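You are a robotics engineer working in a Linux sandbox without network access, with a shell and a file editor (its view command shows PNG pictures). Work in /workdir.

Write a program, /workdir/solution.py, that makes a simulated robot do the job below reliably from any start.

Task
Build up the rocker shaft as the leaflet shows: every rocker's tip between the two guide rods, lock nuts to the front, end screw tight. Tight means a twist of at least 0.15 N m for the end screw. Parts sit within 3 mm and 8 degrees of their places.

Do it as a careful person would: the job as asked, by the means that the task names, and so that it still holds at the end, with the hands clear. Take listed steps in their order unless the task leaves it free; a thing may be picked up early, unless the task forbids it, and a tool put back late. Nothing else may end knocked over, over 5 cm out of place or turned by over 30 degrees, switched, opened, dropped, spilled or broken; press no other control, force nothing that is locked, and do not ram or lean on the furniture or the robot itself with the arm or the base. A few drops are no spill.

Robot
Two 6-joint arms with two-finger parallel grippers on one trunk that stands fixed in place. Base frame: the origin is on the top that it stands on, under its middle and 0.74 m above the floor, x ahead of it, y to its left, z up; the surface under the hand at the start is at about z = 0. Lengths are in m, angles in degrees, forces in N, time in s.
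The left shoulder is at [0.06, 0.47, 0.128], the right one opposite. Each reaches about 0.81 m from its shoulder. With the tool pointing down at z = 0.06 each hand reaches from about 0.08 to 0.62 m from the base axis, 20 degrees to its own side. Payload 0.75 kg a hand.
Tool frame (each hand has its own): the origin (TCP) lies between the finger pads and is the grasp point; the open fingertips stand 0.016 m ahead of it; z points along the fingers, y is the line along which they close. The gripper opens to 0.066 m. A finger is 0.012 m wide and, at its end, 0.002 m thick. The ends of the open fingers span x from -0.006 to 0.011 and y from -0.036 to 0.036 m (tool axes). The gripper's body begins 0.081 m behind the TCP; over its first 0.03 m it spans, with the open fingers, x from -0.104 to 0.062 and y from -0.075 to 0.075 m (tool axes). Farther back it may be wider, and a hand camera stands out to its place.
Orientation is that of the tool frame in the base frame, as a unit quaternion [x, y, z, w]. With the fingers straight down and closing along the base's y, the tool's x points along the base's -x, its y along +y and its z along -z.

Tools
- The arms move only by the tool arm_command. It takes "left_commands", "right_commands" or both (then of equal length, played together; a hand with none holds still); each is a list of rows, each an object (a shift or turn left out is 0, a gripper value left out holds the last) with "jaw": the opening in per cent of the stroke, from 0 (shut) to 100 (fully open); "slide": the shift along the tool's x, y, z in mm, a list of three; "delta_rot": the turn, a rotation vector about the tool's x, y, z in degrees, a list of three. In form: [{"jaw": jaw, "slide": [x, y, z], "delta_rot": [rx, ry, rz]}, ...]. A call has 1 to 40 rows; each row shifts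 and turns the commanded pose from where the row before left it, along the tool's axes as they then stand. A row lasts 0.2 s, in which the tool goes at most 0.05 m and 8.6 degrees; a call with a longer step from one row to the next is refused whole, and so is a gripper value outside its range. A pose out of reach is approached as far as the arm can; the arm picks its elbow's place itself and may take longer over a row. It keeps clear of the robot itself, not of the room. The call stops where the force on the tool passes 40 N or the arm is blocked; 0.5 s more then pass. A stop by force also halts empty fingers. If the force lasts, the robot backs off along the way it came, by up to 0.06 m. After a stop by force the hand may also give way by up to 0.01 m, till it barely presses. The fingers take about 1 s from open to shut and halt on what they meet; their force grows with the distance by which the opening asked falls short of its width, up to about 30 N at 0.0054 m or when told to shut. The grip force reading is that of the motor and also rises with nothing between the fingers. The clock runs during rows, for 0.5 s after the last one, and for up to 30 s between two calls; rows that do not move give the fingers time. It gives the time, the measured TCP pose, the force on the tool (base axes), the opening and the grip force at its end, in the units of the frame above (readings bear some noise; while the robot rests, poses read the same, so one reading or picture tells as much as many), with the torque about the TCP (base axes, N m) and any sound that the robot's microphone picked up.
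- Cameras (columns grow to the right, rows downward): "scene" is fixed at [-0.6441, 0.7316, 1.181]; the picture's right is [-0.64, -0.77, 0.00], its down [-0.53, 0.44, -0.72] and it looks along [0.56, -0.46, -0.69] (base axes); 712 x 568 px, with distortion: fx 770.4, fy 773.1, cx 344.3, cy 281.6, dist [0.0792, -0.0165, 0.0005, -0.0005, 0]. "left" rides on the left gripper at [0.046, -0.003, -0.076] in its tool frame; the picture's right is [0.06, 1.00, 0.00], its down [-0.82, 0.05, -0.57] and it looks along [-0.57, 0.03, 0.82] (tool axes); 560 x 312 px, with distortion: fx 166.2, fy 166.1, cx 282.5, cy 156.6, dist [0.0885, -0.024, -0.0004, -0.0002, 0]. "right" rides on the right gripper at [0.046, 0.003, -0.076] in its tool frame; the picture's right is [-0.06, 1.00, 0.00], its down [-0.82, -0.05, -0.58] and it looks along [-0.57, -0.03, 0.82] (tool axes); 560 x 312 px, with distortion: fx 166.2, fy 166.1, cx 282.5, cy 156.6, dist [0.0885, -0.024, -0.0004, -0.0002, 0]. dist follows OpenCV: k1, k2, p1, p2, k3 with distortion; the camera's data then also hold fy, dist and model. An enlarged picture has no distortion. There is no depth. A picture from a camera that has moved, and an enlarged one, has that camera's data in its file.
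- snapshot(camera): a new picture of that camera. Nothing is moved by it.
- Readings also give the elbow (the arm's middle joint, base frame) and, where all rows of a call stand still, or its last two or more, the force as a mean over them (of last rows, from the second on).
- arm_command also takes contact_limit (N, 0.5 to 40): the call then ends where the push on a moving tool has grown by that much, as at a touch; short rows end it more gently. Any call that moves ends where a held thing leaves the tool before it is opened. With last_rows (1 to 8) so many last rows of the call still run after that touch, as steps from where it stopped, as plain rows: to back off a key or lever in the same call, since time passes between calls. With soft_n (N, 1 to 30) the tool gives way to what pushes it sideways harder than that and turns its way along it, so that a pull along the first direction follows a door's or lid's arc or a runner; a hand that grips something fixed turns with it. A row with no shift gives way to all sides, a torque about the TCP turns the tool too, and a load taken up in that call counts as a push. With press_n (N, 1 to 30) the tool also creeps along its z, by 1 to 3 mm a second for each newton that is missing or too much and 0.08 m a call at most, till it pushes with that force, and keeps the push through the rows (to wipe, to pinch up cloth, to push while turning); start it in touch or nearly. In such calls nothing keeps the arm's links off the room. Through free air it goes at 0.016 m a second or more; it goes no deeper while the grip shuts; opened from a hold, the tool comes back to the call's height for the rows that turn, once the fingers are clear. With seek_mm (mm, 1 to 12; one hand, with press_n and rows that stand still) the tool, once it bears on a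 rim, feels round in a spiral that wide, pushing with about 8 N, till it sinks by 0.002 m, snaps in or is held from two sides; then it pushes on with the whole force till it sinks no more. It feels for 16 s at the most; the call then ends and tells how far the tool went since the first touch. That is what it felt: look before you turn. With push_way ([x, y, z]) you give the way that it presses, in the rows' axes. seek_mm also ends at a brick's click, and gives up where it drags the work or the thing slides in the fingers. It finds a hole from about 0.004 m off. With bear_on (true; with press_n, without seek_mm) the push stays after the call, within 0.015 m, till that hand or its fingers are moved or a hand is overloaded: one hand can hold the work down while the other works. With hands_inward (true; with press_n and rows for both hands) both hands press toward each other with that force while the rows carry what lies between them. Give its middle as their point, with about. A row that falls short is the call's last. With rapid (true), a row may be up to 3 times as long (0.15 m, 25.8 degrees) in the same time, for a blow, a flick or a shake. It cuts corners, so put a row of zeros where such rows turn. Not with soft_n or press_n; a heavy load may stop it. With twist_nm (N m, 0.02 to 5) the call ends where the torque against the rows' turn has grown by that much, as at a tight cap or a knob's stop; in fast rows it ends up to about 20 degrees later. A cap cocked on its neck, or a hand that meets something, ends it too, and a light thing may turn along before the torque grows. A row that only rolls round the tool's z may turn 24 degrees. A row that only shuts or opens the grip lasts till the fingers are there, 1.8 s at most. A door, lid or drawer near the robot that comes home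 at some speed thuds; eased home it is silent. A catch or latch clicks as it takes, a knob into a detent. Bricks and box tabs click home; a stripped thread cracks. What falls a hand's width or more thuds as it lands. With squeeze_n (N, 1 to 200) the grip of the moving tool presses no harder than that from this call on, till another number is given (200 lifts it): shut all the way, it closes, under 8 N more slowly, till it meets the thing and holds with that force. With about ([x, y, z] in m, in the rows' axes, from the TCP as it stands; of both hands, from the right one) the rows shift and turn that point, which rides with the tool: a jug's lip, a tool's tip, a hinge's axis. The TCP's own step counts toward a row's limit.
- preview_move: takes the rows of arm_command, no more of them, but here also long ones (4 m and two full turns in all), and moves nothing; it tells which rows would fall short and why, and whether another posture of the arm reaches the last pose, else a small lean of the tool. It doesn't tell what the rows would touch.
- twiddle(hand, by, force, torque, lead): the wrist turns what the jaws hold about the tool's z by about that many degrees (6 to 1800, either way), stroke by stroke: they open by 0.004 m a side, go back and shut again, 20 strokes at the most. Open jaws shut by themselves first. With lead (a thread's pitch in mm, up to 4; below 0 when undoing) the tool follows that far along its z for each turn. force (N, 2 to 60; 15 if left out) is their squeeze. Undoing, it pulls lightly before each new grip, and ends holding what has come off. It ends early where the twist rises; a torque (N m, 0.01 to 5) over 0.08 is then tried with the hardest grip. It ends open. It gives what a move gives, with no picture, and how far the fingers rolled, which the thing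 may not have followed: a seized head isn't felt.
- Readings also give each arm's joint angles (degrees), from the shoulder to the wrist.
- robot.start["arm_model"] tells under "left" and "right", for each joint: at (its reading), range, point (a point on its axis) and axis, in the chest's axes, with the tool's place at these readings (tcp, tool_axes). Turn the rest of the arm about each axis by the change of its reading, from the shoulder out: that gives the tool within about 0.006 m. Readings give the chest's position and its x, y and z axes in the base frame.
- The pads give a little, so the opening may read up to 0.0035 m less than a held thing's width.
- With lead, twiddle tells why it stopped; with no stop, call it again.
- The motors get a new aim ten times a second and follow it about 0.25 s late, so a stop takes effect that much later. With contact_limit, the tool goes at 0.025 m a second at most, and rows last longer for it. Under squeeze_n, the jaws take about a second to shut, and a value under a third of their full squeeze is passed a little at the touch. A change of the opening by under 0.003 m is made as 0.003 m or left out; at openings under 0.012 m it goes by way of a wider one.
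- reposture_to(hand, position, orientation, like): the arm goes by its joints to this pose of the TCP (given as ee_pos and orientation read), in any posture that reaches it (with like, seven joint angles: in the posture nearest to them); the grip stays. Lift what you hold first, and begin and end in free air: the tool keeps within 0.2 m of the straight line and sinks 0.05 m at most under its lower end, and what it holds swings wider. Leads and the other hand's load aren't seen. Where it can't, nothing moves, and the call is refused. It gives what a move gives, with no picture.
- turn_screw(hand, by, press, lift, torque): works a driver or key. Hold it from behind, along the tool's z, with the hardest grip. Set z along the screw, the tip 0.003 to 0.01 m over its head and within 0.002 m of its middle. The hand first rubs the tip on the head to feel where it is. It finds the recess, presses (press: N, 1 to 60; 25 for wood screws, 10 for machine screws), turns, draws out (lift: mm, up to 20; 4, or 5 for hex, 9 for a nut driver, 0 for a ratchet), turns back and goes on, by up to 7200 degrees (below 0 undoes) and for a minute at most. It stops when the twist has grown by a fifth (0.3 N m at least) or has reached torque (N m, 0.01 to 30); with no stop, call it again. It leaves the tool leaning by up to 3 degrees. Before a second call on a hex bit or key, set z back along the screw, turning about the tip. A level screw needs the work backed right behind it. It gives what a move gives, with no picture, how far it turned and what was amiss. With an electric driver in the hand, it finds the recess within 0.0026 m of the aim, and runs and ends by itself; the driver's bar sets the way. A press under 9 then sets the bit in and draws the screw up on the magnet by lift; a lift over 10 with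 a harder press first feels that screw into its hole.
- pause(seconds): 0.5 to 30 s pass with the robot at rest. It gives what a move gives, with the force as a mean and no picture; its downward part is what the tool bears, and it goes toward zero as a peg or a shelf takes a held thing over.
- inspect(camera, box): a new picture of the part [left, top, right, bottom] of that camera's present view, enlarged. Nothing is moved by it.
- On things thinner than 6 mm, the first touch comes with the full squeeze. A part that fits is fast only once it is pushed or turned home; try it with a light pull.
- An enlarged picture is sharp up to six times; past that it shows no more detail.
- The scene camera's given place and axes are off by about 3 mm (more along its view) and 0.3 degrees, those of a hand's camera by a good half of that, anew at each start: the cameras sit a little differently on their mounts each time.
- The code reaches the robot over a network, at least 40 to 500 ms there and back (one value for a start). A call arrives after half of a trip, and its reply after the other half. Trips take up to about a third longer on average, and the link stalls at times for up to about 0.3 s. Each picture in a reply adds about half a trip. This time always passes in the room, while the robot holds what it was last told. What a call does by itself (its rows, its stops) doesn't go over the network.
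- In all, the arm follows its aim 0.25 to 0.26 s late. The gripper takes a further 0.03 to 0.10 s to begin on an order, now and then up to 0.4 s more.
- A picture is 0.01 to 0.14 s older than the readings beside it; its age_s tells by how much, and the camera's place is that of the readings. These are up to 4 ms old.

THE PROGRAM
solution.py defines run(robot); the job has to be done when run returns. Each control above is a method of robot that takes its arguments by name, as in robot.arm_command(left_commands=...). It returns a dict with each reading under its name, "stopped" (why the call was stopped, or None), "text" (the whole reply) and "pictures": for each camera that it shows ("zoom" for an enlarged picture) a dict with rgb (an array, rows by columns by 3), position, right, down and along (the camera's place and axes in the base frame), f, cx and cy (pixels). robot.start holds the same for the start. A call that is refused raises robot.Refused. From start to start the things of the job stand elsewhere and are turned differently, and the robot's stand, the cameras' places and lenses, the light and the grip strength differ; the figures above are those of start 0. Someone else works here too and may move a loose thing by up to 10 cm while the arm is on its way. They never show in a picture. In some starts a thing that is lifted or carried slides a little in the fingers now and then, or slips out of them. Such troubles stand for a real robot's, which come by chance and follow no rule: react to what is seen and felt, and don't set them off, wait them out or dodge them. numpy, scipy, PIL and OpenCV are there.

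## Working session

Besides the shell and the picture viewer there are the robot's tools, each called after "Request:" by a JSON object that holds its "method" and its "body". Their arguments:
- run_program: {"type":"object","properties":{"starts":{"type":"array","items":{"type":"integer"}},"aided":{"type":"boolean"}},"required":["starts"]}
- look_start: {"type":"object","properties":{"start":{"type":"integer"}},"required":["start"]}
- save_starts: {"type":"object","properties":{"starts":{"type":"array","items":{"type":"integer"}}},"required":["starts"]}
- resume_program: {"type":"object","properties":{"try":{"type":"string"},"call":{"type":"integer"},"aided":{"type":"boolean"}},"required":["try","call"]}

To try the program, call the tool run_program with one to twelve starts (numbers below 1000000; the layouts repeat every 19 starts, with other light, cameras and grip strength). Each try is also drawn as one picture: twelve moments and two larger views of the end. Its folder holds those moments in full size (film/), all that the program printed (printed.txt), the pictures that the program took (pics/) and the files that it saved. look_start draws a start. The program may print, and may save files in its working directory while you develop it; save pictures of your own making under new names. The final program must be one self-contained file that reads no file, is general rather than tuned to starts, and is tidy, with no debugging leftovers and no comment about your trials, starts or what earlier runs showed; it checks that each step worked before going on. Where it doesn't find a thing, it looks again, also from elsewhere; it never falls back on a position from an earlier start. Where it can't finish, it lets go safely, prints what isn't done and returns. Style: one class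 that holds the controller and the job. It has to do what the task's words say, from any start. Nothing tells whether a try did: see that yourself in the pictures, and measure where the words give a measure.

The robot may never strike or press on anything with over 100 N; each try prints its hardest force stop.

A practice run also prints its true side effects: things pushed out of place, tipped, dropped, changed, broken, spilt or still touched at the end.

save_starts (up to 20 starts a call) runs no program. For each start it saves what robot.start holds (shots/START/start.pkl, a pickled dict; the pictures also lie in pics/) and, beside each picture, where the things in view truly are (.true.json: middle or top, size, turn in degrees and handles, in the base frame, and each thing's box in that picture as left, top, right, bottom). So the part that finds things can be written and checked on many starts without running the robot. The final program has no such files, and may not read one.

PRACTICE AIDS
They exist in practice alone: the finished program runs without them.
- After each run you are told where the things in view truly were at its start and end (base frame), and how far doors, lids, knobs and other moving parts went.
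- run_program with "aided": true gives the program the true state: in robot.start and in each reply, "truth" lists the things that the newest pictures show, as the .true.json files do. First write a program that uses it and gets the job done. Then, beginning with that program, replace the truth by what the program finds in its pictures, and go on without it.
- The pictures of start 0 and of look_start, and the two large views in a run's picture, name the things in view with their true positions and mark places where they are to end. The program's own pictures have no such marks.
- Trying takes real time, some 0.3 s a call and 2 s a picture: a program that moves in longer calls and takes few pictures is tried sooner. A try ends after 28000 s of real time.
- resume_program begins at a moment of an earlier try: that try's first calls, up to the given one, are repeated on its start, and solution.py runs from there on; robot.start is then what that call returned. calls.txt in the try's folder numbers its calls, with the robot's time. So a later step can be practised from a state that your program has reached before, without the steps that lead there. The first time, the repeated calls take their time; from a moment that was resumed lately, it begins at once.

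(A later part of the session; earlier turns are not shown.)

```bash
cd /workdir; dev/mk.sh dev/e17.py; cp -r dev/src dev/src_ctx11a; cat dev/src/b_est.py
```

```text
built
class ShaftBuilder:
    """The controller and the job."""

    class Failed(Exception):
        """A step that could not be done."""

    def __init__(self, robot):
        self.robot = robot
        self.reply = robot.start
        self.covariance = np.zeros((0, 0))
        self.bodies = [self.new_body('trunk', (0, 0, 0))]
        self.jig = None
        self.stack = []
        self.lost_at = None
        self.fallen = set()
        self.key_home = None
        self.lifts = {}
        self.witness = 'left'
        self.arms = {hand: self.new_arm(hand) for hand in SIDE}

    # What is known: the arms' calibration and the bodies' poses.

    def new_state(self, sigmas):
        first = len(self.covariance)
        self.covariance = block_diag(self.covariance, np.diag(np.square(sigmas)))
        return np.arange(first, len(self.covariance))

    def new_arm(self, hand):
        p, R = self.read_pose(hand)
        position, axes = self.read_camera(self.robot.start['pictures'][hand])
        q = inverse(hand, p, R)
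        return Record(hand=hand, cal=np.zeros(len(ARM_SIGMA)), state=self.new_state(ARM_SIGMA),
                      mount=(R.T @ (position - p), R.T @ axes), lens=self.robot.start['pictures'][hand],
                      command=None, aimed=None, last_seen=q, lag=np.zeros(6), play=np.zeros(6), jaw=STROKE)

    def read_pose(self, hand):
        return (np.array(self.reply[hand + '_ee_pos']) * 1000,
                Rotation.from_quat(self.reply[hand + '_orientation']).as_matrix())

    @staticmethod
    def read_camera(picture):
        axes = np.array([picture['right'], picture['down'], picture['along']]).T
        return np.array(picture['position']) * 1000, Rotation.from_matrix(axes).as_matrix()

    def joints(self, hand):
        """The joint readings, in the finer form that the reading of the pose gives."""
        if hand not in self.reply:
            q = inverse(hand, *self.read_pose(hand))
            read = np.delete(self.reply[hand + '_joint angles'], 2)
            self.reply[hand] = q if q is not None and np.abs(q - read).max() < 1 else read
        return self.reply[hand]

    def opening(self, hand):
        return self.reply[hand + '_gripper_width'] * 1000

    def tool(self, hand, q=None, cal=None):
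        """Where the tool truly is at these joint readings."""
        q = self.joints(hand) if q is None else q
        cal = self.arms[hand].cal if cal is None else cal
        p, R, _ = forward(hand, q + cal[OFFSET] + cal[WOBBLE])
        return p + cal[BASE], R

    def camera(self, hand, q=None, cal=None):
        cal = self.arms[hand].cal if cal is None else cal
        p, R = self.tool(hand, q, cal)
        position, axes = self.arms[hand].mount
        return p + R @ (position + cal[MOUNT_SHIFT]), R @ from_rotvec(cal[MOUNT_TURN]) @ axes

    def reach(self, hand, p, R, spare=0.):
        """Joint readings that truly put the tool there, or None if the arm can't."""
        cal = self.arms[hand].cal
        q = inverse(hand, p - cal[BASE], R)
        if q is None:
            return None
        q = wrap(q - cal[OFFSET] - cal[WOBBLE])
        return q if (q > JOINT_MIN + spare).all() and (q < JOINT_MAX - spare).all() else None

    def pose(self, body):
        """A body's pose is kept in the base frame, or in the frame of the tool that holds it."""
        if body.hand is None:
            return body.p, body.R
        p, R = self.tool(body.hand)
        return p + R @ body.p, R @ body.R

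    @staticmethod
    def new_body(kind, p, yaw=0., lies=None):
        """A body that stands, or lies in one of the LYING ways. One that is upside down counts as standing, but toppled."""
        return Record(kind=kind, form=SHAPES[kind], p=np.array(p, float), R=turn(2, yaw) @ lies.R if lies else turn(2, yaw),
                      lies=lies, toppled=bool(lies), hand=None, state=None, mounted=False, spurned=[])

    def limbs(self, hand):
        """A hand as bodies that stand in the way: two fingers, then the palm."""
        fingers = [Record(form=SHAPES['finger'], p=np.array([0, sign * self.opening(hand) / 2, 0]),
                          R=np.diag([1., sign, 1.]), hand=hand) for sign in (1, -1)]
        return fingers + [Record(form=SHAPES['palm'], p=np.zeros(3), R=np.eye(3), hand=hand)]

    def doubt(self, body, sigmas, axes=np.eye(3)):
        """Forgets how well a body was known; sigmas are shifts and turns about the given axes."""
        if body.state is None:
            body.state = self.new_state(np.zeros(6))
        self.covariance[body.state] = self.covariance[:, body.state] = 0
        frame = block_diag(axes, axes)
        self.covariance[np.ix_(body.state, body.state)] = frame @ np.diag(np.square(sigmas)) @ frame.T

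    def keep(self, body, shift=20.):
        """Takes a body that stands on the table into the model."""
        self.doubt(body, [shift, shift] + ON_TABLE[2:])
        self.bodies.append(body)

    def correct(self, change):
        for arm in self.arms.values():
            arm.cal += change[arm.state]
        for body in self.bodies:
            if body.state is not None:
                body.p = body.p + change[body.state[:3]]
                body.R = from_rotvec(change[body.state[3:]]) @ body.R

    def remember(self):
        return (self.covariance.copy(), [(arm, arm.cal.copy()) for arm in self.arms.values()],
                [(body, body.p, body.R) for body in self.bodies])

    def go_back_to(self, memory):
        covariance, arms, bodies = memory
        self.covariance, self.bodies = covariance.copy(), [body for body, _, _ in bodies]
        for arm, cal in arms:
            arm.cal = cal.copy()
        for body, p, R in bodies:
            body.p, body.R = p, R

    def forget(self, body):
        self.bodies = [other for other in self.bodies if other is not body]

    def loose(self, *kinds):
        """The parts that lie on the table, all or of the given kinds."""
        return [body for body in self.bodies
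                if body.kind in (kinds or ORDER) and body.hand is None and not body.mounted]

    def the(self, kind):
        return next((body for body in self.bodies if body.kind == kind), None)

    def held(self, hand):
        return next((body for body in self.bodies if body.hand == hand), None)

    def knows(self, body):
        return any(body is other for other in self.bodies)

    def age_wobble(self, arm, q):
        """The part of the error that belongs to one posture fades as the arm leaves it."""
        travel = np.linalg.norm(q - arm.last_seen)
        if travel > 0.3:
            kept, state = 0.95 * np.exp(-travel / 25), arm.state[WOBBLE]
            arm.cal[WOBBLE] *= kept
            self.covariance[state] *= kept
            self.covariance[:, state] *= kept
            self.covariance[state, state] += (1 - kept ** 2) * WOBBLE_SIGMA ** 2
            arm.last_seen = q

    def twists(self, frame, hand):
        """How the tool's or the camera's frame moves with each number of the arm's calibration."""
        arm = self.arms[hand]
        p, R = frame(hand)
        result = np.zeros((6, len(self.covariance)))
        for k, step in zip(arm.state, np.eye(len(arm.cal)) * 1e-3):
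            moved, turned = frame(hand, cal=arm.cal + step)
            spin = (turned @ R.T)[[2, 0, 1], [1, 2, 0]] / 1e-3
            result[:, k] = np.r_[(moved - p) / 1e-3 - np.cross(spin, p), spin]
        return result

    def body_twists(self, body):
        """How a body moves with each number of the model."""
        motion, axes = np.zeros((6, len(self.covariance))), np.eye(3)
        if body.hand:
            motion, axes = self.twists(self.tool, body.hand), self.tool(body.hand)[1]
        if body.state is not None:
            p, spins = self.pose(body)[0], np.radians(axes)
            motion[:, body.state] += np.block([[axes, np.cross(p, spins.T).T], [np.zeros((3, 3)), spins]])
        return motion

    def allow_slip(self, body):
        """A held body may have shifted a little, and swung about the fingertips."""
        slip = np.eye(6)
        slip[:3, 3:] = np.radians(np.cross(np.eye(3), body.p - FINGERTIP).T)
        self.covariance[np.ix_(body.state, body.state)] += slip * np.square(SLIP) @ slip.T

    def touches(self, body, point, seat, height):
        """Corrects the model by a touch: this point of a held body is as high as the seat's top."""
        motion = self.body_twists(body) - self.body_twists(seat)
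        rate = motion[2] + np.cross(motion[3:].T, point)[:, 2]
        spread = self.covariance @ rate
        gain = spread / (rate @ spread + 0.2 ** 2)
        self.correct(gain * (height - point[2]))
        self.covariance -= np.outer(gain, spread)

    # Seeing.

    def photograph(self, hand, box):
        picture = self.robot.inspect(camera=hand, box=[int(round(v)) for v in box])['pictures']['zoom']
        return self.new_view(hand, picture)

    def look_at(self, hand, point, radius):
        """An enlarged picture of what lies within the radius of a point."""
        lens = self.arms[hand].lens
        eye, axes = self.camera(hand)
        local = (point - eye) @ axes
        local[2] = max(local[2], 0.3 * np.linalg.norm(local))
        matrix = np.array([[lens['f'], 0, lens['cx']], [0, lens.get('fy', lens['f']), lens['cy']], [0, 0, 1]])
        middle = cv2.projectPoints(local[None], np.zeros(3), np.zeros(3), matrix, np.array(lens['dist']))[0].ravel()
        size = np.array(lens['rgb'].shape[1::-1])
        half = size * np.clip(lens['f'] * radius * np.linalg.norm(local) / local[2] ** 2 / size[1], 1 / 12, 1 / 2)
        middle = np.clip(middle, half, size - half)
        return self.photograph(hand, np.r_[middle - half, middle + half])

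    def new_view(self, hand, picture):
        for arm in self.arms.values():
            self.age_wobble(arm, self.joints(arm.hand))
        rgb = picture['rgb'].astype(np.float32)
        image = np.sqrt(rgb + 8) * 11 / np.sqrt(np.clip(np.median(rgb), 70, 200) + 8)
        return Record(hand=hand, limbs=self.limbs(hand)[:2] + self.limbs(OTHER[hand]), rgb=rgb, image=image, fields={},
                      smooth=cv2.GaussianBlur(image, (0, 0), 0.9), focal=picture['f'],
                      centre=np.array([picture['cx'], picture['cy']]), size=np.array(rgb.shape[1::-1]))

    def project(self, view, points):
        eye, axes = self.camera(view.hand)
        local = (points - eye) @ axes
        return view.centre + view.focal * local[..., :2] / np.maximum(local[..., 2:], 1)

    def on_level(self, view, pixels, z):
        """The points at height z that these pixels show."""
        eye, axes = self.camera(view.hand)
        flat = (np.array(pixels, float) - view.centre) / view.focal
        rays = np.concatenate([flat, np.ones_like(flat[..., :1])], -1) @ axes.T
        return eye + rays * (z - eye[2]) / np.minimum(rays[..., 2:], -0.2)

    def behind(self, view, points, body, margin):
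        p, R = self.pose(body)
        local = (np.vstack([self.camera(view.hand)[0], points]) - p) @ R
        return np.any([blocks_view(solid, local[0], local[1:], margin) for solid in body.form.solids], 0)

    def behind_hands(self, view, points, margin=1.5):
        return np.any([self.behind(view, points, limb, margin) for limb in view.limbs], 0)

    def visible(self, view, points, owner=None):
        pixels = self.project(view, points)
        seen = ((pixels > 3) & (pixels < view.size - 4)).all(1)
        if not seen.any():
            return seen
        seen &= ~self.behind_hands(view, points)
        for body in self.bodies:
            if body is not owner and not (owner and body.kind == owner.kind == 'jig'):
                seen &= ~self.behind(view, points, body, 0.2)
        return seen & ~self.behind(view, points, owner, -0.45) if owner else seen

    def edges(self, view, body, fine=False, spacing=5., heights=(-np.inf, np.inf)):
        """The edges that a body should show in a picture, about spacing pixels apart."""
        p, R = self.pose(body)
        eye, axes = self.camera(view.hand)
        pixel = max((p + R[:, 2] * min(body.form.height, heights[1]) - eye) @ axes[:, 2], 20) / view.focal
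        points, tangents, loops = shape_edges(body.form, (eye - p) @ R, spacing / view.focal, fine and pixel < 0.24)
        wanted = (points[:, 2] > heights[0]) & (points[:, 2] < heights[1])
        seen = wanted & self.visible(view, p + points @ R.T, body)
        if body.hand and 0 < seen.sum() < 24 and spacing > 3:
            return self.edges(view, body, fine, spacing / 2, heights)
        local, points, tangents = points[seen], p + points[seen] @ R.T, tangents[seen] @ R.T
        pixels = self.project(view, points)
        normals = (self.project(view, points + 0.01 * tangents) - pixels)[:, ::-1] * [-1, 1]
        normals /= np.linalg.norm(normals, axis=1, keepdims=True) + 1e-12
        return Record(local=local, points=points, pixels=pixels, normals=normals, loops=loops[seen],
                      share=seen.sum() / max(wanted.sum(), 1), pixel=pixel)

    def match(self, view, edges, radius, angles=(0,), scales=(1,)):
        """Slides edges over the picture, up to radius pixels; gives the best score and place."""
        if len(edges.pixels) < 8:
            return 0., edges.pixels
        blur = int(np.clip(round(0.55 / edges.pixel), 1, 4))
        if blur not in view.fields:
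            view.fields[blur] = edge_field(view.image, blur)
        steps = np.arange(-(radius // blur), radius // blur + 1) * blur * 1.
        shifts = np.stack(np.meshgrid(steps, steps), -1).reshape(-1, 1, 2)
        shifts = shifts[np.linalg.norm(shifts[:, 0], axis=1) <= radius + 0.5]
        middle, best = edges.pixels.mean(0), (-1., None)
        for angle, scale in product(angles, scales):
            spin = turn(2, angle)[:2, :2].T
            pixels = middle + (edges.pixels - middle) @ spin * scale
            scores = np.concatenate([edge_strength(view.fields[blur], pixels + some, edges.normals @ spin).mean(1)
                                     for some in np.array_split(shifts, len(shifts) // 8000 + 1)])
            if scores.max() > best[0]:
                best = scores.max(), pixels + shifts[scores.argmax(), 0]
        return best

    def fit(self, view, bodies, matched=(), reach=4.):
        """Corrects the whole model from the edges of these bodies (iterated Kalman update).

        matched: (body, edges, pixels) that match gave; the fit sets out from those.
        """
        size = len(self.covariance)
        change = np.zeros(size)
        for stage in [None] * (3 if matched else 0) + [reach, reach, reach * 0.6, 2., 1.5, 1.5]:
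            camera_twists = self.twists(self.camera, view.hand)
            information, pull = np.zeros((size, size)), np.zeros(size)
            for body, edges, offsets, weights in self.observe(view, bodies, matched, stage):
                normal, gradient = self.edge_equations(view, edges, offsets, weights)
                motion = self.body_twists(body) - camera_twists
                information += motion.T @ normal @ motion
                pull += motion.T @ (gradient + normal @ motion @ change)
            gain = self.covariance @ np.linalg.inv(np.eye(size) + information @ self.covariance)
            self.correct(gain @ pull - change)
            change = gain @ pull
        self.covariance = (gain + gain.T) / 2

    def observe(self, view, bodies, matched, reach):
        if reach is None:
            for body, edges, pixels in matched:
                p, R = self.pose(body)
                edges.points = p + edges.local @ R.T
                offsets = ((pixels - self.project(view, edges.points)) * edges.normals).sum(1)
                yield body, edges, offsets, np.ones(len(offsets))
            return
        for body in bodies:
            edges = self.edges(view, body, fine=reach <= 2)
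            if len(edges.points) >= 8:
                offsets, weights = measure_edges(view.smooth, edges.pixels, edges.normals, max(reach, 1.5))
                yield body, edges, offsets, weights / (1 + (offsets / (0.5 * reach)) ** 2)

    def edge_equations(self, view, edges, offsets, weights):
        """Normal equations for a body's twist, allowing for a small bias in each loop of edges."""
        eye, axes = self.camera(view.hand)
        local = (edges.points - eye) @ axes
        depthwise = -(edges.normals * local[:, :2]).sum(1) / local[:, 2]
        rate = view.focal / local[:, 2:] * np.c_[edges.normals, depthwise] @ axes.T
        loops = edges.loops[:, None] == np.unique(edges.loops)
        biases = np.c_[loops, loops * edges.normals[:, :1], loops * edges.normals[:, 1:]]
        sigmas = np.repeat([0.4 + 0.12 / edges.pixel, 0.25 + 0.03 / edges.pixel], [loops.shape[1], 2 * loops.shape[1]])
        design = np.c_[rate, np.cross(edges.points, rate), biases]
        normal, gradient = design.T * weights @ design, design.T @ (weights * offsets)
        share = normal[:6, 6:] @ np.linalg.inv(normal[6:, 6:] + np.diag(sigmas ** -2.))
        return normal[:6, :6] - share @ normal[6:, :6], gradient[:6] - share @ gradient[6:]

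    def agreement(self, view, body):
        """The share of a body's edges that are found where the model has them."""
        edges = self.edges(view, body)
        if len(edges.points) < 8:
            return 0.
        slack = 1 + 0.35 / edges.pixel
        offsets, weights = measure_edges(view.smooth, edges.pixels, edges.normals, 2 * slack)
        return np.mean((np.abs(offsets) < slack) & (weights > 0.2))
```

```bash
cd /workdir; cat dev/src/c_find.py
```

```text
    # Finding things.

    def track(self, view, bodies=None):
        """Finds known bodies again and corrects the model; gives those found and those gone."""
        camera_twists = self.twists(self.camera, view.hand)
        matched, gone = [], []
        for body in self.loose(*ORDER, 'block') + [self.jig] if bodies is None else bodies:
            edges = self.edges(view, body)
            if edges.share < (0.6 if bodies is None and not body.mounted else 0.02) or len(edges.points) < 15:
                continue
            if body.hand:
                self.allow_slip(body)
            motion = self.body_twists(body) - camera_twists
            shift = motion[:3] + np.cross(motion[3:].T, edges.points.mean(0)).T
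            sigma = np.sqrt(np.linalg.eigvalsh(shift @ self.covariance @ shift.T)[-1])
            angles = (0,) if body.kind in ROUND + ('jig', 'key') else (0, -4, 4, -8, 8)
            score, pixels = self.match(view, edges, min(1.5 + 3 * sigma, 20) / edges.pixel, angles)
            if not body.mounted and score < 0.8:
                shifted = self.match(view, edges, min(8 + 3 * sigma, 20) / edges.pixel, angles)
                if shifted[0] > max(score + 0.1, PLAIN_MATCH):
                    score, pixels = shifted
                    self.doubt(body, IN_HAND if body.hand else ON_TABLE)
            if score < PLAIN_MATCH:
                gone.append(body)
            else:
                matched.append((body, edges, pixels))
        found = [body for body, _, _ in matched]
        if found:
            self.fit(view, found, matched)
        return found, gone

    def table_in(self, view, step):
        """A grid of points at about the height of the parts' tops, over as much of the table as a picture shows."""
        corners = self.on_level(view, view.size * [[0, 0], [1, 0], [0, 1], [1, 1]], 14)[:, :2]
        low = np.maximum(corners.min(0), TABLE[0])
        high = np.maximum(np.minimum(corners.max(0), TABLE[1]), low + 20)
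        return np.dstack(np.meshgrid(np.arange(low[0], high[0], step), np.arange(low[1], high[1], step), 14.))

    def round_spots(self, view):
        """Pixels with a rim or a ring of a part's size round them, on the table."""
        grid = self.table_in(view, 1)
        pixels = self.project(view, grid)
        field = edge_field(sample(view.smooth, pixels), 1)
        cells = (grid - grid[0, 0])[..., :2]
        score = np.max([np.mean([edge_strength(field, cells + radius * normal, normal)
                                 for normal in circle(1, corners=16)], 0) for radius in (9.7, 13.5)], 0)
        score *= ((pixels > 8) & (pixels < view.size - 8)).all(2)
        peaks = (score == cv2.dilate(score, np.ones((21, 21)))) & (score > 0.5)
        eye = self.camera(view.hand)[0]
        peaks &= np.linalg.norm((grid - eye)[..., :2], axis=2) < 1.3 * eye[2]
        return pixels[peaks][np.argsort(-score[peaks])[:20]]

    def kinds_by_colour(self, view, pixel):
        """What the part round this pixel can be, by the colour of its top."""
        def ring(radius):
            return sample(view.rgb, self.project(view, level(circle(radius), 0) + self.on_level(view, pixel, 14)))

        table = np.median(np.r_[ring(32), ring(42)], 0)
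        tint = tint_of(np.median(ring(11.8), 0), table)
        if tint == 'yellow':
            return ['intake'] if np.mean(colour_of(ring(24), table)[2] > 0.3) > 0.06 else ['collar']
        return [kind for kind in dict.fromkeys(ORDER) if TINTS[kind] == tint]

    def best_pose(self, view, kind, pixel, radius=6., z=0., lies=None):
        """The best match for a thing that has its origin at height z and its top within the radius of the pixel's place."""
        best, alike = Record(score=0.), kind in ROUND and not lies
        for yaw in (0,) if alike else range(0, 360, 12):
            body = self.new_body(kind, z * UP, yaw, lies)
            top = body.R[:, 2] * (body.form.height - 8 * bool(lies))
            body.p = self.on_level(view, pixel, z + top[2]) - top
            spacing = max(4, 3 * view.focal / np.linalg.norm(body.p - self.camera(view.hand)[0]))
            edges = self.edges(view, body, spacing=spacing)
            if edges.share > 0.65:
                score, pixels = self.match(view, edges, radius / edges.pixel, (0,) if alike else (-4, 0, 4))
                if score > best.score:
                    best = Record(score=score, body=body, edges=edges, pixels=pixels)
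        return best

    def adopt(self, view, option):
        self.keep(option.body)
        self.fit(view, [option.body], [(option.body, option.edges, option.pixels)])

    def examine(self, hand, kind, spot):
        """Takes a thing that fell into the model if a closer look tells how it lies there.

        It may lie on the table, the jig's plate or the block, or have dropped back into its hole.
        """
        view = self.look_at(hand, spot, 25 + SHAPES[kind].solids[0].size + SHAPES[kind].height / 2)
        blocks, pixel = self.loose('block'), self.project(view, spot)
        floor = max(z for z in (0, 10, 35.5)
                    if not z or self.distance(self.on_level(view, [pixel], z + 8) - 9 * UP, [self.jig] + blocks)[0] < 0)
        best = Record(score=0.)
        if kind in ORDER:
            best = self.best_pose(view, kind, pixel, 14, floor)
        elif blocks:
            hole = blocks[0].p + blocks[0].R @ IN_BLOCK[kind]
            best = self.best_pose(view, kind, self.project(view, hole + SHAPES[kind].height * UP), 4, hole[2])
        for lies in LYING[kind] if best.score or kind not in ORDER else ():
            option = self.best_pose(view, kind, pixel, 14, floor + lies.height, lies) if best.score < 0.8 else best
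            if option.score > best.score + 0.08:
                best = option
        if best.score < FALLEN_MATCH:
            return False
        self.adopt(view, best)
        if kind in (*ROCKERS, 'cap') and not best.body.lies:
            best.body.toppled = self.upside_down(view, best.body)
        if best.body.toppled is None:
            self.forget(best.body)
        return self.knows(best.body)

    def upside_down(self, view, part):
        """Goes by the side of a rocker's dark nut, or by the recess under the cap; None if that is hidden."""
        if part.kind == 'cap':
            marks = level(circle(9.3), part.form.height)
        else:
            marks = np.array(list(product((-27.5, -24.5, -21.5), (-12.5, -11.5, 11.5, 12.5), [13.5])))
        if not self.visible(view, part.p + marks @ part.R.T, part).all():
            return None
        pixels = self.project(view, part.p + marks @ part.R.T)
        if part.kind == 'cap':
            spokes = pixels - pixels.mean(0)
            lengths = np.linalg.norm(spokes, axis=1, keepdims=True)
            return bool(np.median(measure_edges(view.smooth, pixels, spokes / lengths, lengths.mean() / 8)[1]) > 0.4)
        contrast = np.log(sample(view.rgb, pixels).mean(1) + 4) @ np.sign(marks[:, 1]) / 6
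        return bool(contrast < 0) if abs(contrast) > 0.5 else None

    def detect(self, view):
        """Takes the parts that are new in this picture into the model.

        A part that was first seen half hidden may have been mistaken, so a full view overrules that.
        """
        for pixel in self.round_spots(view):
            spot, kinds = self.on_level(view, pixel, 14), self.kinds_by_colour(view, pixel)
            known = next((part for part in self.loose() if np.linalg.norm((part.p - spot)[:2]) < 12), None)
            if known and known.kind in kinds and self.agreement(view, known) > 0.85:
                continue
            everything, best = self.bodies, Record(score=0.)
            self.forget(known)
            if self.visible(view, spot[None] + 8 * UP)[0] and self.distance(spot[None], self.bodies)[0] > 7:
                best = max([best] + [self.best_pose(view, kind, pixel) for kind in kinds], key=lambda option: option.score)
            if best.score < SURE_MATCH or known and not self.overrules(view, best, known):
                self.bodies = everything
            elif best.body.kind not in self.fallen:
                self.adopt(view, best)
            elif not self.examine(view.hand, best.body.kind, spot):
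                self.bodies = everything

    def overrules(self, view, option, known):
        if option.edges.share < 0.92:
            return False
        if option.body.kind != known.kind and not {option.body.kind, known.kind} == {'pedestal', 'cap'}:
            return True
        edges = self.edges(view, known)
        return option.score > self.match(view, edges, 3 / edges.pixel, (-2, 0, 2))[0] + 0.08

    def patches(self, view, kind):
        """The middles of patches in the colour of this kind that no known body accounts for, the largest first."""
        grid = self.table_in(view, 2)
        pixels = self.project(view, grid)
        free = ((pixels > 0) & (pixels < view.size - 1)).all(2)
        rgb = sample(view.rgb, pixels)
        free &= tint_of(rgb, np.median(view.rgb, (0, 1))) == TINTS[kind]
        for body in view.limbs + [body for body in self.bodies if body.kind != 'block']:
            if free.any():
                free[free] = ~self.behind(view, grid[free], body, 3)
        solid = cv2.morphologyEx(free.astype(np.uint8), cv2.MORPH_OPEN, np.ones((3, 3)))
        count, labels = cv2.connectedComponents(solid)
        found = sorted((grid[labels == label] for label in range(1, count)), key=len, reverse=True)
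        return [points.mean(0) for points in found if 25 < len(points) < 600][:3]

    def update(self, view):
        """Brings the model up to date with a picture of the table."""
        for body in self.track(view)[1]:
            if not body.mounted:
                self.lose(body)
        if not self.the('block'):
            self.detect_block(view)
        self.detect(view)
        for kind in self.missing():
            for spot in self.patches(view, kind) if kind in self.fallen else ():
                if self.examine(view.hand, kind, spot):
                    break

    def lose(self, body):
        """Drops a body that is not where it was from the model, with whatever stood in it."""
        self.lost_at = self.pose(body)[0] * [1, 1, 0]
        for gone in [body] + (self.loose('screw', 'key') if body.kind == 'block' else []):
            self.forget(gone)

    def wood_in(self, view):
        """The middle of a wooden top in the picture, or None."""
        light, red, yellow = colour_of(view.rgb, np.median(view.rgb, (0, 1)))
        wood = (light > -0.1) & (red > 0.12) & (red < 0.55) & (yellow > 0.22) & (yellow < 0.7)
        width = int(45 * view.focal / (self.camera(view.hand)[0][2] - 36))
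        broad = cv2.blur(wood.astype(np.float32), (width, width), borderType=cv2.BORDER_CONSTANT) > 0.72
        return self.on_level(view, np.argwhere(broad).mean(0)[::-1], 36) if broad.any() else None

    def detect_block(self, view):
        """Takes the block into the model, and with it the screw and the key unless they are in use."""
        middle = self.wood_in(view)
        if middle is None or (middle[:2] < TABLE[0]).any() or (middle[:2] > TABLE[1]).any():
            return
        view = self.look_at(view.hand, middle, 120)
        best = Record(score=0.)
        for yaw in range(0, 180, 6):
            block = self.new_body('block', middle * [1, 1, 0] - turn(2, yaw) @ IN_BLOCK['screw'] * [0.5, 0.5, 0], yaw)
            edges = self.edges(view, block, spacing=8)
            score, pixels = self.match(view, edges, 35 / edges.pixel, (-2, 0, 2))
            if edges.share > 0.6 and score > best.score:
                best = Record(score=score, body=block, edges=edges, pixels=pixels)
        if best.score < PLAIN_MATCH:
            return
        block = best.body
        self.adopt(view, best)
        green = np.argwhere(colour_of(view.rgb, np.median(view.rgb, (0, 1)))[1] < -0.3)[:, ::-1]
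        in_use = self.the('key') or 'key' in self.fallen
        if not in_use and len(green) < 50:
            self.forget(block)
            return
        if in_use:
            turned_round = block.R[:, 1] @ self.key_home[:, 1] < 0
        else:
            turned_round = (self.on_level(view, np.median(green, 0), 85) - block.p) @ block.R[:, 1] < -35
        if turned_round:
            block.p, block.R = block.p + block.R @ IN_BLOCK['screw'] * [1, 1, 0], block.R @ turn(2, 180)
            self.doubt(block, ON_TABLE)
        self.key_home = block.R
        for kind, place in IN_BLOCK.items():
            if not self.the(kind) and kind not in self.fallen:
                self.keep(self.new_body(kind, block.p + block.R @ place, yaw_of(block.R)), 6)

    def find_shaft_top(self, view):
        """A stand-in for the jig with its shaft's top where the picture has it, or None."""
        eye, _ = self.camera(view.hand)
        pixel = (eye[2] - SHAFT_TOP) / view.focal
        normals = np.r_[circle(1), circle(1, corners=16)]
        rings = Record(pixels=view.size / 2 + np.r_[circle(9), circle(4, corners=16)] / pixel, normals=normals, pixel=pixel)
        score, pixels = self.match(view, rings, view.size[0] / 2, scales=np.geomspace(0.8, 1.3, 9))
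        scale = pixels.std(0).mean() / rings.pixels.std(0).mean()
        top = eye + (self.on_level(view, pixels.mean(0), SHAFT_TOP) - eye) / scale
        return self.new_body('jig', top - SHAFT_TOP * UP) if score > SURE_MATCH else None

    def fit_jig(self, view, stand_in):
        """Matches the jig's head and its foot apart, since the camera's tilt is not known yet."""
        def match(jig, heights, radius):
            edges = self.edges(view, stand_in, heights=heights)
            return jig, edges, self.match(view, edges, radius / edges.pixel, range(-6, 7, 3), (0.96, 1, 1.04))[1]

        yaws = [yaw_of(self.jig.R)] if self.jig else [a + b for a in (0, 15, -15, 30, -30, 45) for b in (0, 180, 90, 270)]
        for yaw in yaws:
            memory, stand_in.R = self.remember(), turn(2, yaw)
            jig = self.jig or self.new_body('jig', stand_in.p * [1, 1, 0], yaw)
            if jig is not self.jig:
                self.keep(jig, 30)
            self.fit(view, [jig], [match(jig, (215, 300), 2), match(jig, (-1, 15), 50)], reach=6)
            if self.agreement(view, jig) > 0.75:
                self.jig, jig.mounted = jig, True
                return True
            self.go_back_to(memory)
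        return False

    def find_jig(self, hand):
        """Looks straight down on the shaft, which also gives the arm its first calibration."""
        spots = [(x, y, 0) for y in (15, -60, 90) for x in (220, 160, 285)]
        for spot in ([self.jig.p] * 2 if self.jig else []) + spots:
            for radius in (240, 135):
                q = self.pose_above(hand, np.array(spot, float) + 420 * UP)
                if q is None:
                    break
                self.travel(hand, q)
                view = self.look_at(hand, np.array(spot, float), radius)
                stand_in = self.find_shaft_top(view)
                if stand_in is None:
                    break
                spot = stand_in.p
            else:
                if self.fit_jig(view, stand_in):
                    return
        raise self.Failed('the jig was not found')

    def pose_above(self, hand, eye):
        """Joint readings with the camera at the eye, looking down between the fingers."""
        for swing, lean in sorted(product(range(0, 50, 5), (33, 28, 38)), key=lambda way: way[0] + abs(way[1] - 33)):
            R = leaning(-SIDE[hand] * (90 + swing), lean)
            q = self.reach(hand, eye - R @ self.arms[hand].mount[0], R, 1)
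            if q is not None:
                return q
        return None

    def find_leaflet(self):
        """Finds the leaflet's stand, which the arms have to keep clear of, in the scene camera's picture."""
        picture = self.robot.start['pictures']['scene']
        eye, axes = self.read_camera(picture)
        rgb = picture['rgb'].astype(np.float32)
        rim, side = along_segments(np.stack([LEAFLET, np.roll(LEAFLET, -1, 0)], 1), np.ones(4), 0.1)
        onward = rim + (np.roll(LEAFLET, -1, 0) - LEAFLET)[side] / 100

        def pixels(points):
            local = (points - eye) @ axes
            flat = local[..., :2] / np.maximum(local[..., 2:], 1)
            flat *= 1 + picture['dist'][0] * np.sum(flat ** 2, -1, keepdims=True)
            return flat * picture['f'] + [picture['cx'], picture['cy']]

        def best_of(spots, yaw, field, gap):
            """An edge all round counts if it has paper inside, and more with the table before its foot."""
            R = turn(2, yaw)
            at, ahead, inside, before = (pixels(spots[:, None] + points @ R.T) for points in (
                rim, onward, rim + (LEAFLET.mean(0) - rim) * gap / 160, rim[side == 0] - [0, gap, 0]))
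            normals = (ahead - at)[..., ::-1] * [-1, 1]
            edge = edge_strength(field, at, normals / np.linalg.norm(normals, axis=2, keepdims=True)) * sample(paper, inside)
            scores = edge.mean(1) + 0.5 * (edge[:, side == 0] * sample(table, before)).mean(1)
            scores *= (eye - spots) @ R @ np.cross(LEAFLET[1] - LEAFLET[0], LEAFLET[2] - LEAFLET[1]) > 0
            return Record(score=scores.max(), p=spots[scores.argmax()], yaw=yaw)

        places = np.array(list(product(range(-400, 700, 20), range(-600, 601, 20), [0.])))
        background = np.median(sample(rgb, pixels(places[np.abs(places - [200, 0, 0]).max(1) < 250])), 0)
        light, red, yellow = colour_of(cv2.GaussianBlur(rgb, (0, 0), 1), background)
        paper, table = (np.pad(mask[1:-1, 1:-1], 1).astype(np.float32)
                        for mask in ((red + yellow > 0.12) & (light > -0.5), red + yellow < 0.12))
        coarse, fine = (edge_field(np.sqrt(rgb + 8), blur) for blur in (4, 1))
        guesses = sorted((best_of(places, yaw, coarse, 20) for yaw in range(0, 360, 6)), key=lambda guess: -guess.score)
        around = np.array(list(product(range(-36, 37, 3), range(-36, 37, 3), [0.])))
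        best = max((best_of(guess.p + around, guess.yaw + more, fine, 8) for guess in guesses[:12] for more in range(-3, 4)),
                   key=lambda guess: guess.score)
        if best.score > 0.5:
            self.bodies.append(self.new_body('leaflet', best.p, best.yaw))

    def missing(self):
        """The kinds of things that the job still needs and the model doesn't have."""
        wanted, known = ORDER + ['block', 'screw', 'key'], [body.kind for body in self.bodies]
        return [kind for kind in dict.fromkeys(wanted) if known.count(kind) < wanted.count(kind)]

    def look_over(self, hand, q):
        if q is not None:
            self.travel(hand, q, None if self.held(hand) else STROKE)
            for box in TILES:
                self.update(self.photograph(hand, box))

    def survey(self, x):
        """Both hands look the table over from high up, each from its own side."""
        for hand in SIDE:
            self.take_turn(hand)
            for y in (80, 220, 360):
                self.look_over(hand, self.reach(hand, np.array([x, SIDE[hand] * y, 330.]), leaning(-SIDE[hand] * 90, 22)))

    def search(self, what, found):
        """Looks round where a thing was lost, and then everywhere, till found() gives something."""
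        spot, self.lost_at = self.lost_at, None
        for aside in () if spot is None else (70, -50):
            hand = 'left' if spot[1] > 0 else 'right'
            if self.missing():
                self.take_turn(hand)
                self.look_over(hand, self.pose_above(hand, spot + [0, SIDE[hand] * aside, 400]))
        for x in (*SURVEY_LINES, None):
            result = found()
            if result:
                return result
            if x:
                self.survey(x)
            if spot is not None:                            # it may have been knocked over
                self.fallen.update(kind for kind in self.missing() if kind in ORDER)
        raise self.Failed(f'{what} was not found')
```

```bash
cd /workdir; cat dev/src/d_move.py dev/src/g_job.py
```

```text
    # Keeping clear.

    def distance(self, points, bodies):
        """A lower bound on each point's distance from these bodies."""
        nearest = np.full(len(points), 100.)
        for body in bodies:
            p, R = self.pose(body)
            local = (points - p) @ R
            for solid in body.form.solids:
                boxed = np.linalg.norm(np.maximum(np.maximum(solid.low - local, local - solid.high), 0), axis=1)
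                close = boxed < nearest
                if close.any():
                    planar = (local[close] @ solid.planes[:, :3].T + solid.planes[:, 3]).max(1)
                    nearest[close] = np.minimum(nearest[close], np.where(boxed[close] > 0, np.maximum(planar, boxed[close]), planar))
        return nearest

    def clearance(self, hand, q, opening, ignore=(), beside=False):
        """How much more room than they need the hand, its load and the forearm have at this posture.

        beside: the other hand stays where it is now.
        """
        p, R = self.tool(hand, q)
        loads = [wire(solid, 12) @ body.R.T + body.p for body in self.bodies
                 if body.hand == hand and all(body is not other for other in ignore) for solid in body.form.solids]
        local = np.concatenate([hand_points(opening), *loads])
        needs = np.interp(local[:, 2], [-81, 0], [7, 2])
        wrist, (read_p, read_R, elbow) = p - R[:, 2] * WRIST_TO_TCP, forward(hand, q)
        links = np.r_[np.linspace(p - R[:, 2] * 130, wrist, 4), np.linspace(wrist, elbow, 10)]
        x, y, z = (read_p + local @ read_R.T - SHOULDER * [1, SIDE[hand], 0]).T
        guarded = np.maximum(np.hypot(x, y) - GUARD_RADIUS, z - GUARD_TOP)
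        points, needs = np.r_[p + local @ R.T, links], np.r_[needs, np.full(len(links), 50.)]
        others = [body for body in self.bodies if body.hand != hand and all(body is not other for other in ignore)]
        room = self.distance(points, others + self.limbs(OTHER[hand]) * beside)
        return min((np.minimum(room, points[:, 2]) - needs).min(), guarded.min())

    def steps_between(self, hand, start, goal, shift, angle):
        middle = (start + goal) / 2
        poses = [forward(hand, q) for q in (start, (start + middle) / 2, middle, (middle + goal) / 2, goal)]
        return int(np.ceil(4 * max(max(np.linalg.norm(b[0] - a[0]) / shift, np.linalg.norm(to_rotvec(b[1] @ a[1].T)) / angle, 0.01)
                                   for a, b in zip(poses, poses[1:]))))

    def route(self, hand, goal, opening):
        """Postures to pass through on a clear way to the goal."""
        start = self.joints(hand)
        ends = [(self.tool(hand, q)[0], self.clearance(hand, q, opening, beside=True) - 1) for q in (start, goal)]
        verdicts = {}

        def clear(a, b, margin):
            key = a.tobytes(), b.tobytes(), margin
            if key not in verdicts:
                postures = np.linspace(a, b, self.steps_between(hand, a, b, 18, 7) + 1)
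                verdicts[key] = all(self.clearance(hand, q, opening, beside=True) > min(
                    margin, *(room + 0.15 * np.linalg.norm(self.tool(hand, q)[0] - p) for p, room in ends))
                    for q in postures[np.argsort(np.arange(len(postures)) % 4, kind='stable')])
            return verdicts[key]

        def raised(q):
            p, R = self.tool(hand, q)
            options = [self.reach(hand, p + rise * UP + shift, R) for rise in (40, 100, 180, 260)
                       for shift in (0, -60 * R[:, 2], np.array([0, 50 * SIDE[hand], 0]))]
            return [q] + [option for option in options if option is not None]

        def length(way):
            return np.linalg.norm(np.diff(way, axis=0) * [8, 7, 6, 2, 3, 0.7], axis=1).sum()

        random = np.random.default_rng(0)
        high = np.clip((start + goal) / 2 * [1, 0, 0, 1, 0.5, 1] + [0, -10, 80, 0, 45, 0]
                       + random.normal(size=(12, 6)) * [12, 12, 15, 10, 15, 10], JOINT_MIN, JOINT_MAX)
        ways = [[start, a, *via, b, goal] for a, b in product(raised(start), raised(goal)) for via in [[]] + [[q] for q in high]]
        for margin, way in product((14, 7, 2, 0), sorted(ways, key=length)):
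            if all(clear(a, b, margin) for a, b in zip(way, way[1:])):
                return [b for a, b in zip(way, way[1:]) if b is not a]
        raise self.Failed('no clear way for the arm')

    # Moving.

    def rows_for(self, hand, commands):
        """Rows count in steps of 0.1 mm and 0.01 degrees, so each makes up for the rounding before it."""
        (p, R), rows = self.arms[hand].aimed, []
        for q in commands:
            goal, axes, _ = forward(hand, q)
            slide, spin = ((goal - p) @ R).round(1), to_rotvec(R.T @ axes).round(2)
            rows.append({'slide': slide.tolist(), 'delta_rot': spin.tolist()})
            p, R = p + R @ slide, R @ from_rotvec(spin)
        self.arms[hand].aimed = p, R
        return rows

    def lead(self, hand, q, direction):
        """How far its command is ahead of each joint that moves in that direction."""
        arm, load = self.arms[hand], gravity_load(hand, q)
        return SAG * load + arm.lag + direction * (PLAY + PLAY_BY_LOAD * np.abs(load) + arm.play)

    def anchor(self, hand):
        """Rows go on from the last command, so a command that isn't known is set anew."""
        q = self.joints(hand)
        self.arms[hand].command = q + self.lead(hand, q, 0)
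        self.arms[hand].aimed = p, R = forward(hand, self.arms[hand].command)[:2]
        self.reply = self.robot.reposture_to(hand=hand, position=(p / 1000).tolist(), like=np.insert(q, 2, 0).tolist(),
                                             orientation=Rotation.from_matrix(R).as_quat().tolist())

    def send(self, hand, commands):
        """Plays joint commands, one a row; tells whether they ran to their end."""
        arm = self.arms[hand]
        for first in range(0, len(commands), 40):
            batch = commands[first:first + 40]
            self.reply = self.robot.arm_command(**{hand + '_commands': self.rows_for(hand, batch)})
            arm.command = batch[-1]
            if self.reply['stopped'] or 'out of reach' in self.reply['text']:
                arm.command = None
                return False
        return True

    def glide(self, hand, way, speed=30., learn=True):
        """Moves through these postures at up to speed mm a row, allowing for friction and sag.

        A joint only follows once its command leads it by its dead band, so each leg begins by
        taking that up. Where the joints then come to rest corrects the model of both.
        """
        arm = self.arms[hand]
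        if arm.command is None:
            self.anchor(hand)
        q, commands = self.joints(hand), [arm.command]
        for goal in way:
            direction = np.sign(goal - q) * (np.abs(goal - q) > 0.08)
            first, last = (np.where(direction, end + self.lead(hand, end, direction), commands[-1]) for end in (q, goal))
            count = self.steps_between(hand, q, goal, speed, 6)
            shares = np.arange(1, count + 1) / count
            if count > 3:
                shares = np.r_[0.4 / count, shares[:-1], 1 - 0.4 / count, 1]
            commands += [np.minimum(first + (last - first) * share, JOINT_MAX + 0.5) for share in shares]
            q = goal
        done = self.send(hand, commands[1:] + commands[-1:])
        if done and learn:
            short = np.clip(q - self.joints(hand), -0.6, 0.6)
            arm.lag += 0.3 * np.abs(direction) * short
            arm.play += 0.15 * direction * short
        return done

    def travel(self, hand, goal, opening=None):
        if opening is not None and abs(opening - self.arms[hand].jaw) > 1:
            self.set_jaws(hand, opening)
        if goal is None:
            raise self.Failed('a place is out of reach')
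        if not self.glide(hand, self.route(hand, goal, self.opening(hand))):
            raise self.Failed('the arm was stopped on its way')

    def pose_error(self, hand, aim, q=None):
        """From the tool's pose to the aim: the shift of the aim's point of the tool and the turn, weighted."""
        p, R = self.tool(hand, q)
        return np.r_[aim.p + aim.R @ aim.point - p - R @ aim.point, to_rotvec(aim.R @ R.T)] * aim.weights

    def misfit(self, hand, aim):
        return np.linalg.norm(self.pose_error(hand, aim))

    def nudge(self, hand, aim, learn=True):
        """One short move toward an aim. Each joint that moves adds scatter, so only those that pay do."""
        q = self.joints(hand)
        error = self.pose_error(hand, aim, q)
        rates = np.array([error - self.pose_error(hand, aim, q + step) for step in 0.5 * np.eye(6)]).T / 0.5
        options = []
        for chosen in (list(c) for count in range(1, 7) for c in combinations(range(6), count)):
            step = np.zeros(6)
            step[chosen] = np.linalg.lstsq(rates[:, chosen], error, rcond=1e-3)[0]
            step = np.clip(q + step, JOINT_MIN - 0.2, JOINT_MAX + 0.2) - q
            scatter = np.sum((rates * STEP_SCATTER)[:, chosen] ** 2) + 0.01 * step @ step
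            options.append((np.sum((error - rates @ step) ** 2) + 0.5 * scatter, step))
        if not self.glide(hand, [q + min(options, key=lambda option: option[0])[1]], 4, learn):
            raise self.Failed('the arm was stopped')

    def settle(self, hand, aim, tolerance, tries=6, learn=True):
        """Brings the tool to an aim close by."""
        for _ in range(tries):
            if self.misfit(hand, aim) < tolerance:
                break
            self.nudge(hand, aim, learn)

    def slide(self, hand, aim, speed=10., learn=True):
        """Moves the tool to an aim along a straight line."""
        start = self.tool(hand)[0]
        count = int(np.linalg.norm(aim.p - start) / 45) + 1
        way = [self.reach(hand, start + (aim.p - start) * (k + 1) / count, aim.R, -0.8) for k in range(count)]
        if any(q is None for q in way):
            raise self.Failed('a place is out of reach')
        if not self.glide(hand, way, speed, learn):
            raise self.Failed('the arm was stopped')

    def shift(self, hand, by, speed=10.):
        p, R = self.tool(hand)
        self.slide(hand, aim_at(p + by, R), speed)

    def roll(self, hand, angle):
        """Turns the last joint alone, which leaves the tool's axis where it is."""
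        arm = self.arms[hand]
        if arm.command is None:
            self.anchor(hand)
        goal = arm.command - [0, 0, 0, 0, 0, SIDE[hand] * angle]
        return self.send(hand, [*np.linspace(arm.command, goal, int(abs(angle) / 22) + 2)[1:], goal])

    def set_jaws(self, hand, opening, **options):
        self.arms[hand].jaw = opening = float(np.clip(opening, 0, STROKE))
        self.reply = self.robot.arm_command(**{hand + '_commands': [{'jaw': 100 * opening / STROKE}]}, **options)

    def park(self, hand):
        self.travel(hand, self.reach(hand, np.array([220., SIDE[hand] * 360, 340]), leaning(-SIDE[hand] * 90, 22)))

    def take_turn(self, hand):
        """Gets the other arm out of this one's way."""
        other = OTHER[hand]
        p = self.tool(other)[0]
        if p[1] * SIDE[other] < 320 or p[2] < 300:
            self.park(other)


    # The job.

    def get_bearings(self):
        """Finds the furnishings and the jig, with each hand in turn, and then the parts."""
        self.find_leaflet()
        for hand in SIDE:
            self.take_turn(hand)
            self.find_jig(hand)
        with suppress(self.Failed):                         # a hidden part may show later on
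            self.search('a part', lambda: not self.missing())

    def recover(self):
        """After a mishap: notes what has left the fingers and lifts what they still hold clear."""
        for hand in SIDE:
            thing = self.held(hand)
            if thing is None:
                continue
            self.set_jaws(hand, 0, squeeze_n=200)
            if self.opening(hand) < 2:
                self.fallen.add(thing.kind)
                if not self.dropped_in(thing):
                    self.lose(thing)
                continue
            self.doubt(thing, IN_HAND)
            p = self.pose(thing)[0]
            if np.linalg.norm((p - self.jig.p)[:2]) < 15 and p[2] < SHAFT_TOP + HOVER:
                self.shift(hand, (SHAFT_TOP + HOVER - p[2]) * UP, 5)

    def persist(self, step, *arguments):
        """Does a step of the job, setting out anew after a mishap."""
        for tries_left in range(ATTEMPTS)[::-1]:
            try:
                return step(*arguments)
            except (self.Failed, self.robot.Refused) as mishap:
                with suppress(self.Failed, self.robot.Refused):
                    self.recover()
                if not tries_left:
                    raise
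                print('Trying again:', mishap)

    def clear_hands(self):
        """Sets down what a hand still holds and takes both hands away from the work."""
        for hand in SIDE:
            thing = self.held(hand)
            if thing:
                self.put_key_back() if thing.kind == 'key' else self.put_down(thing)
            self.park(hand)

    def build(self):
        steps = [('finding the jig and the parts', self.get_bearings)]
        for number, kind in enumerate(ORDER, 1):
            steps += [(f'part {number} ({kind})', self.mount, number), (f'the check of part {number}', self.check_seat)]
        steps += [('the end screw', self.set_screw), ('running the screw down', self.run_screw_down),
                  ('setting the key', self.set_key), ('tightening', self.tighten),
                  ('putting the key back', self.put_key_back)]
        try:
            while steps:
                self.persist(*steps[0][1:])
                steps.pop(0)
            print('The rocker shaft is built up and its end screw is tight.')
        except (self.Failed, self.robot.Refused) as mishap:
            print(f'Stopped: {mishap}. Not done: {", ".join(name for name, *_ in steps)}.')
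        try:
            self.persist(self.clear_hands)
        except (self.Failed, self.robot.Refused) as mishap:
            print(f'The hands are not clear: {mishap}.')


def run(robot):
    ShaftBuilder(robot).build()
```

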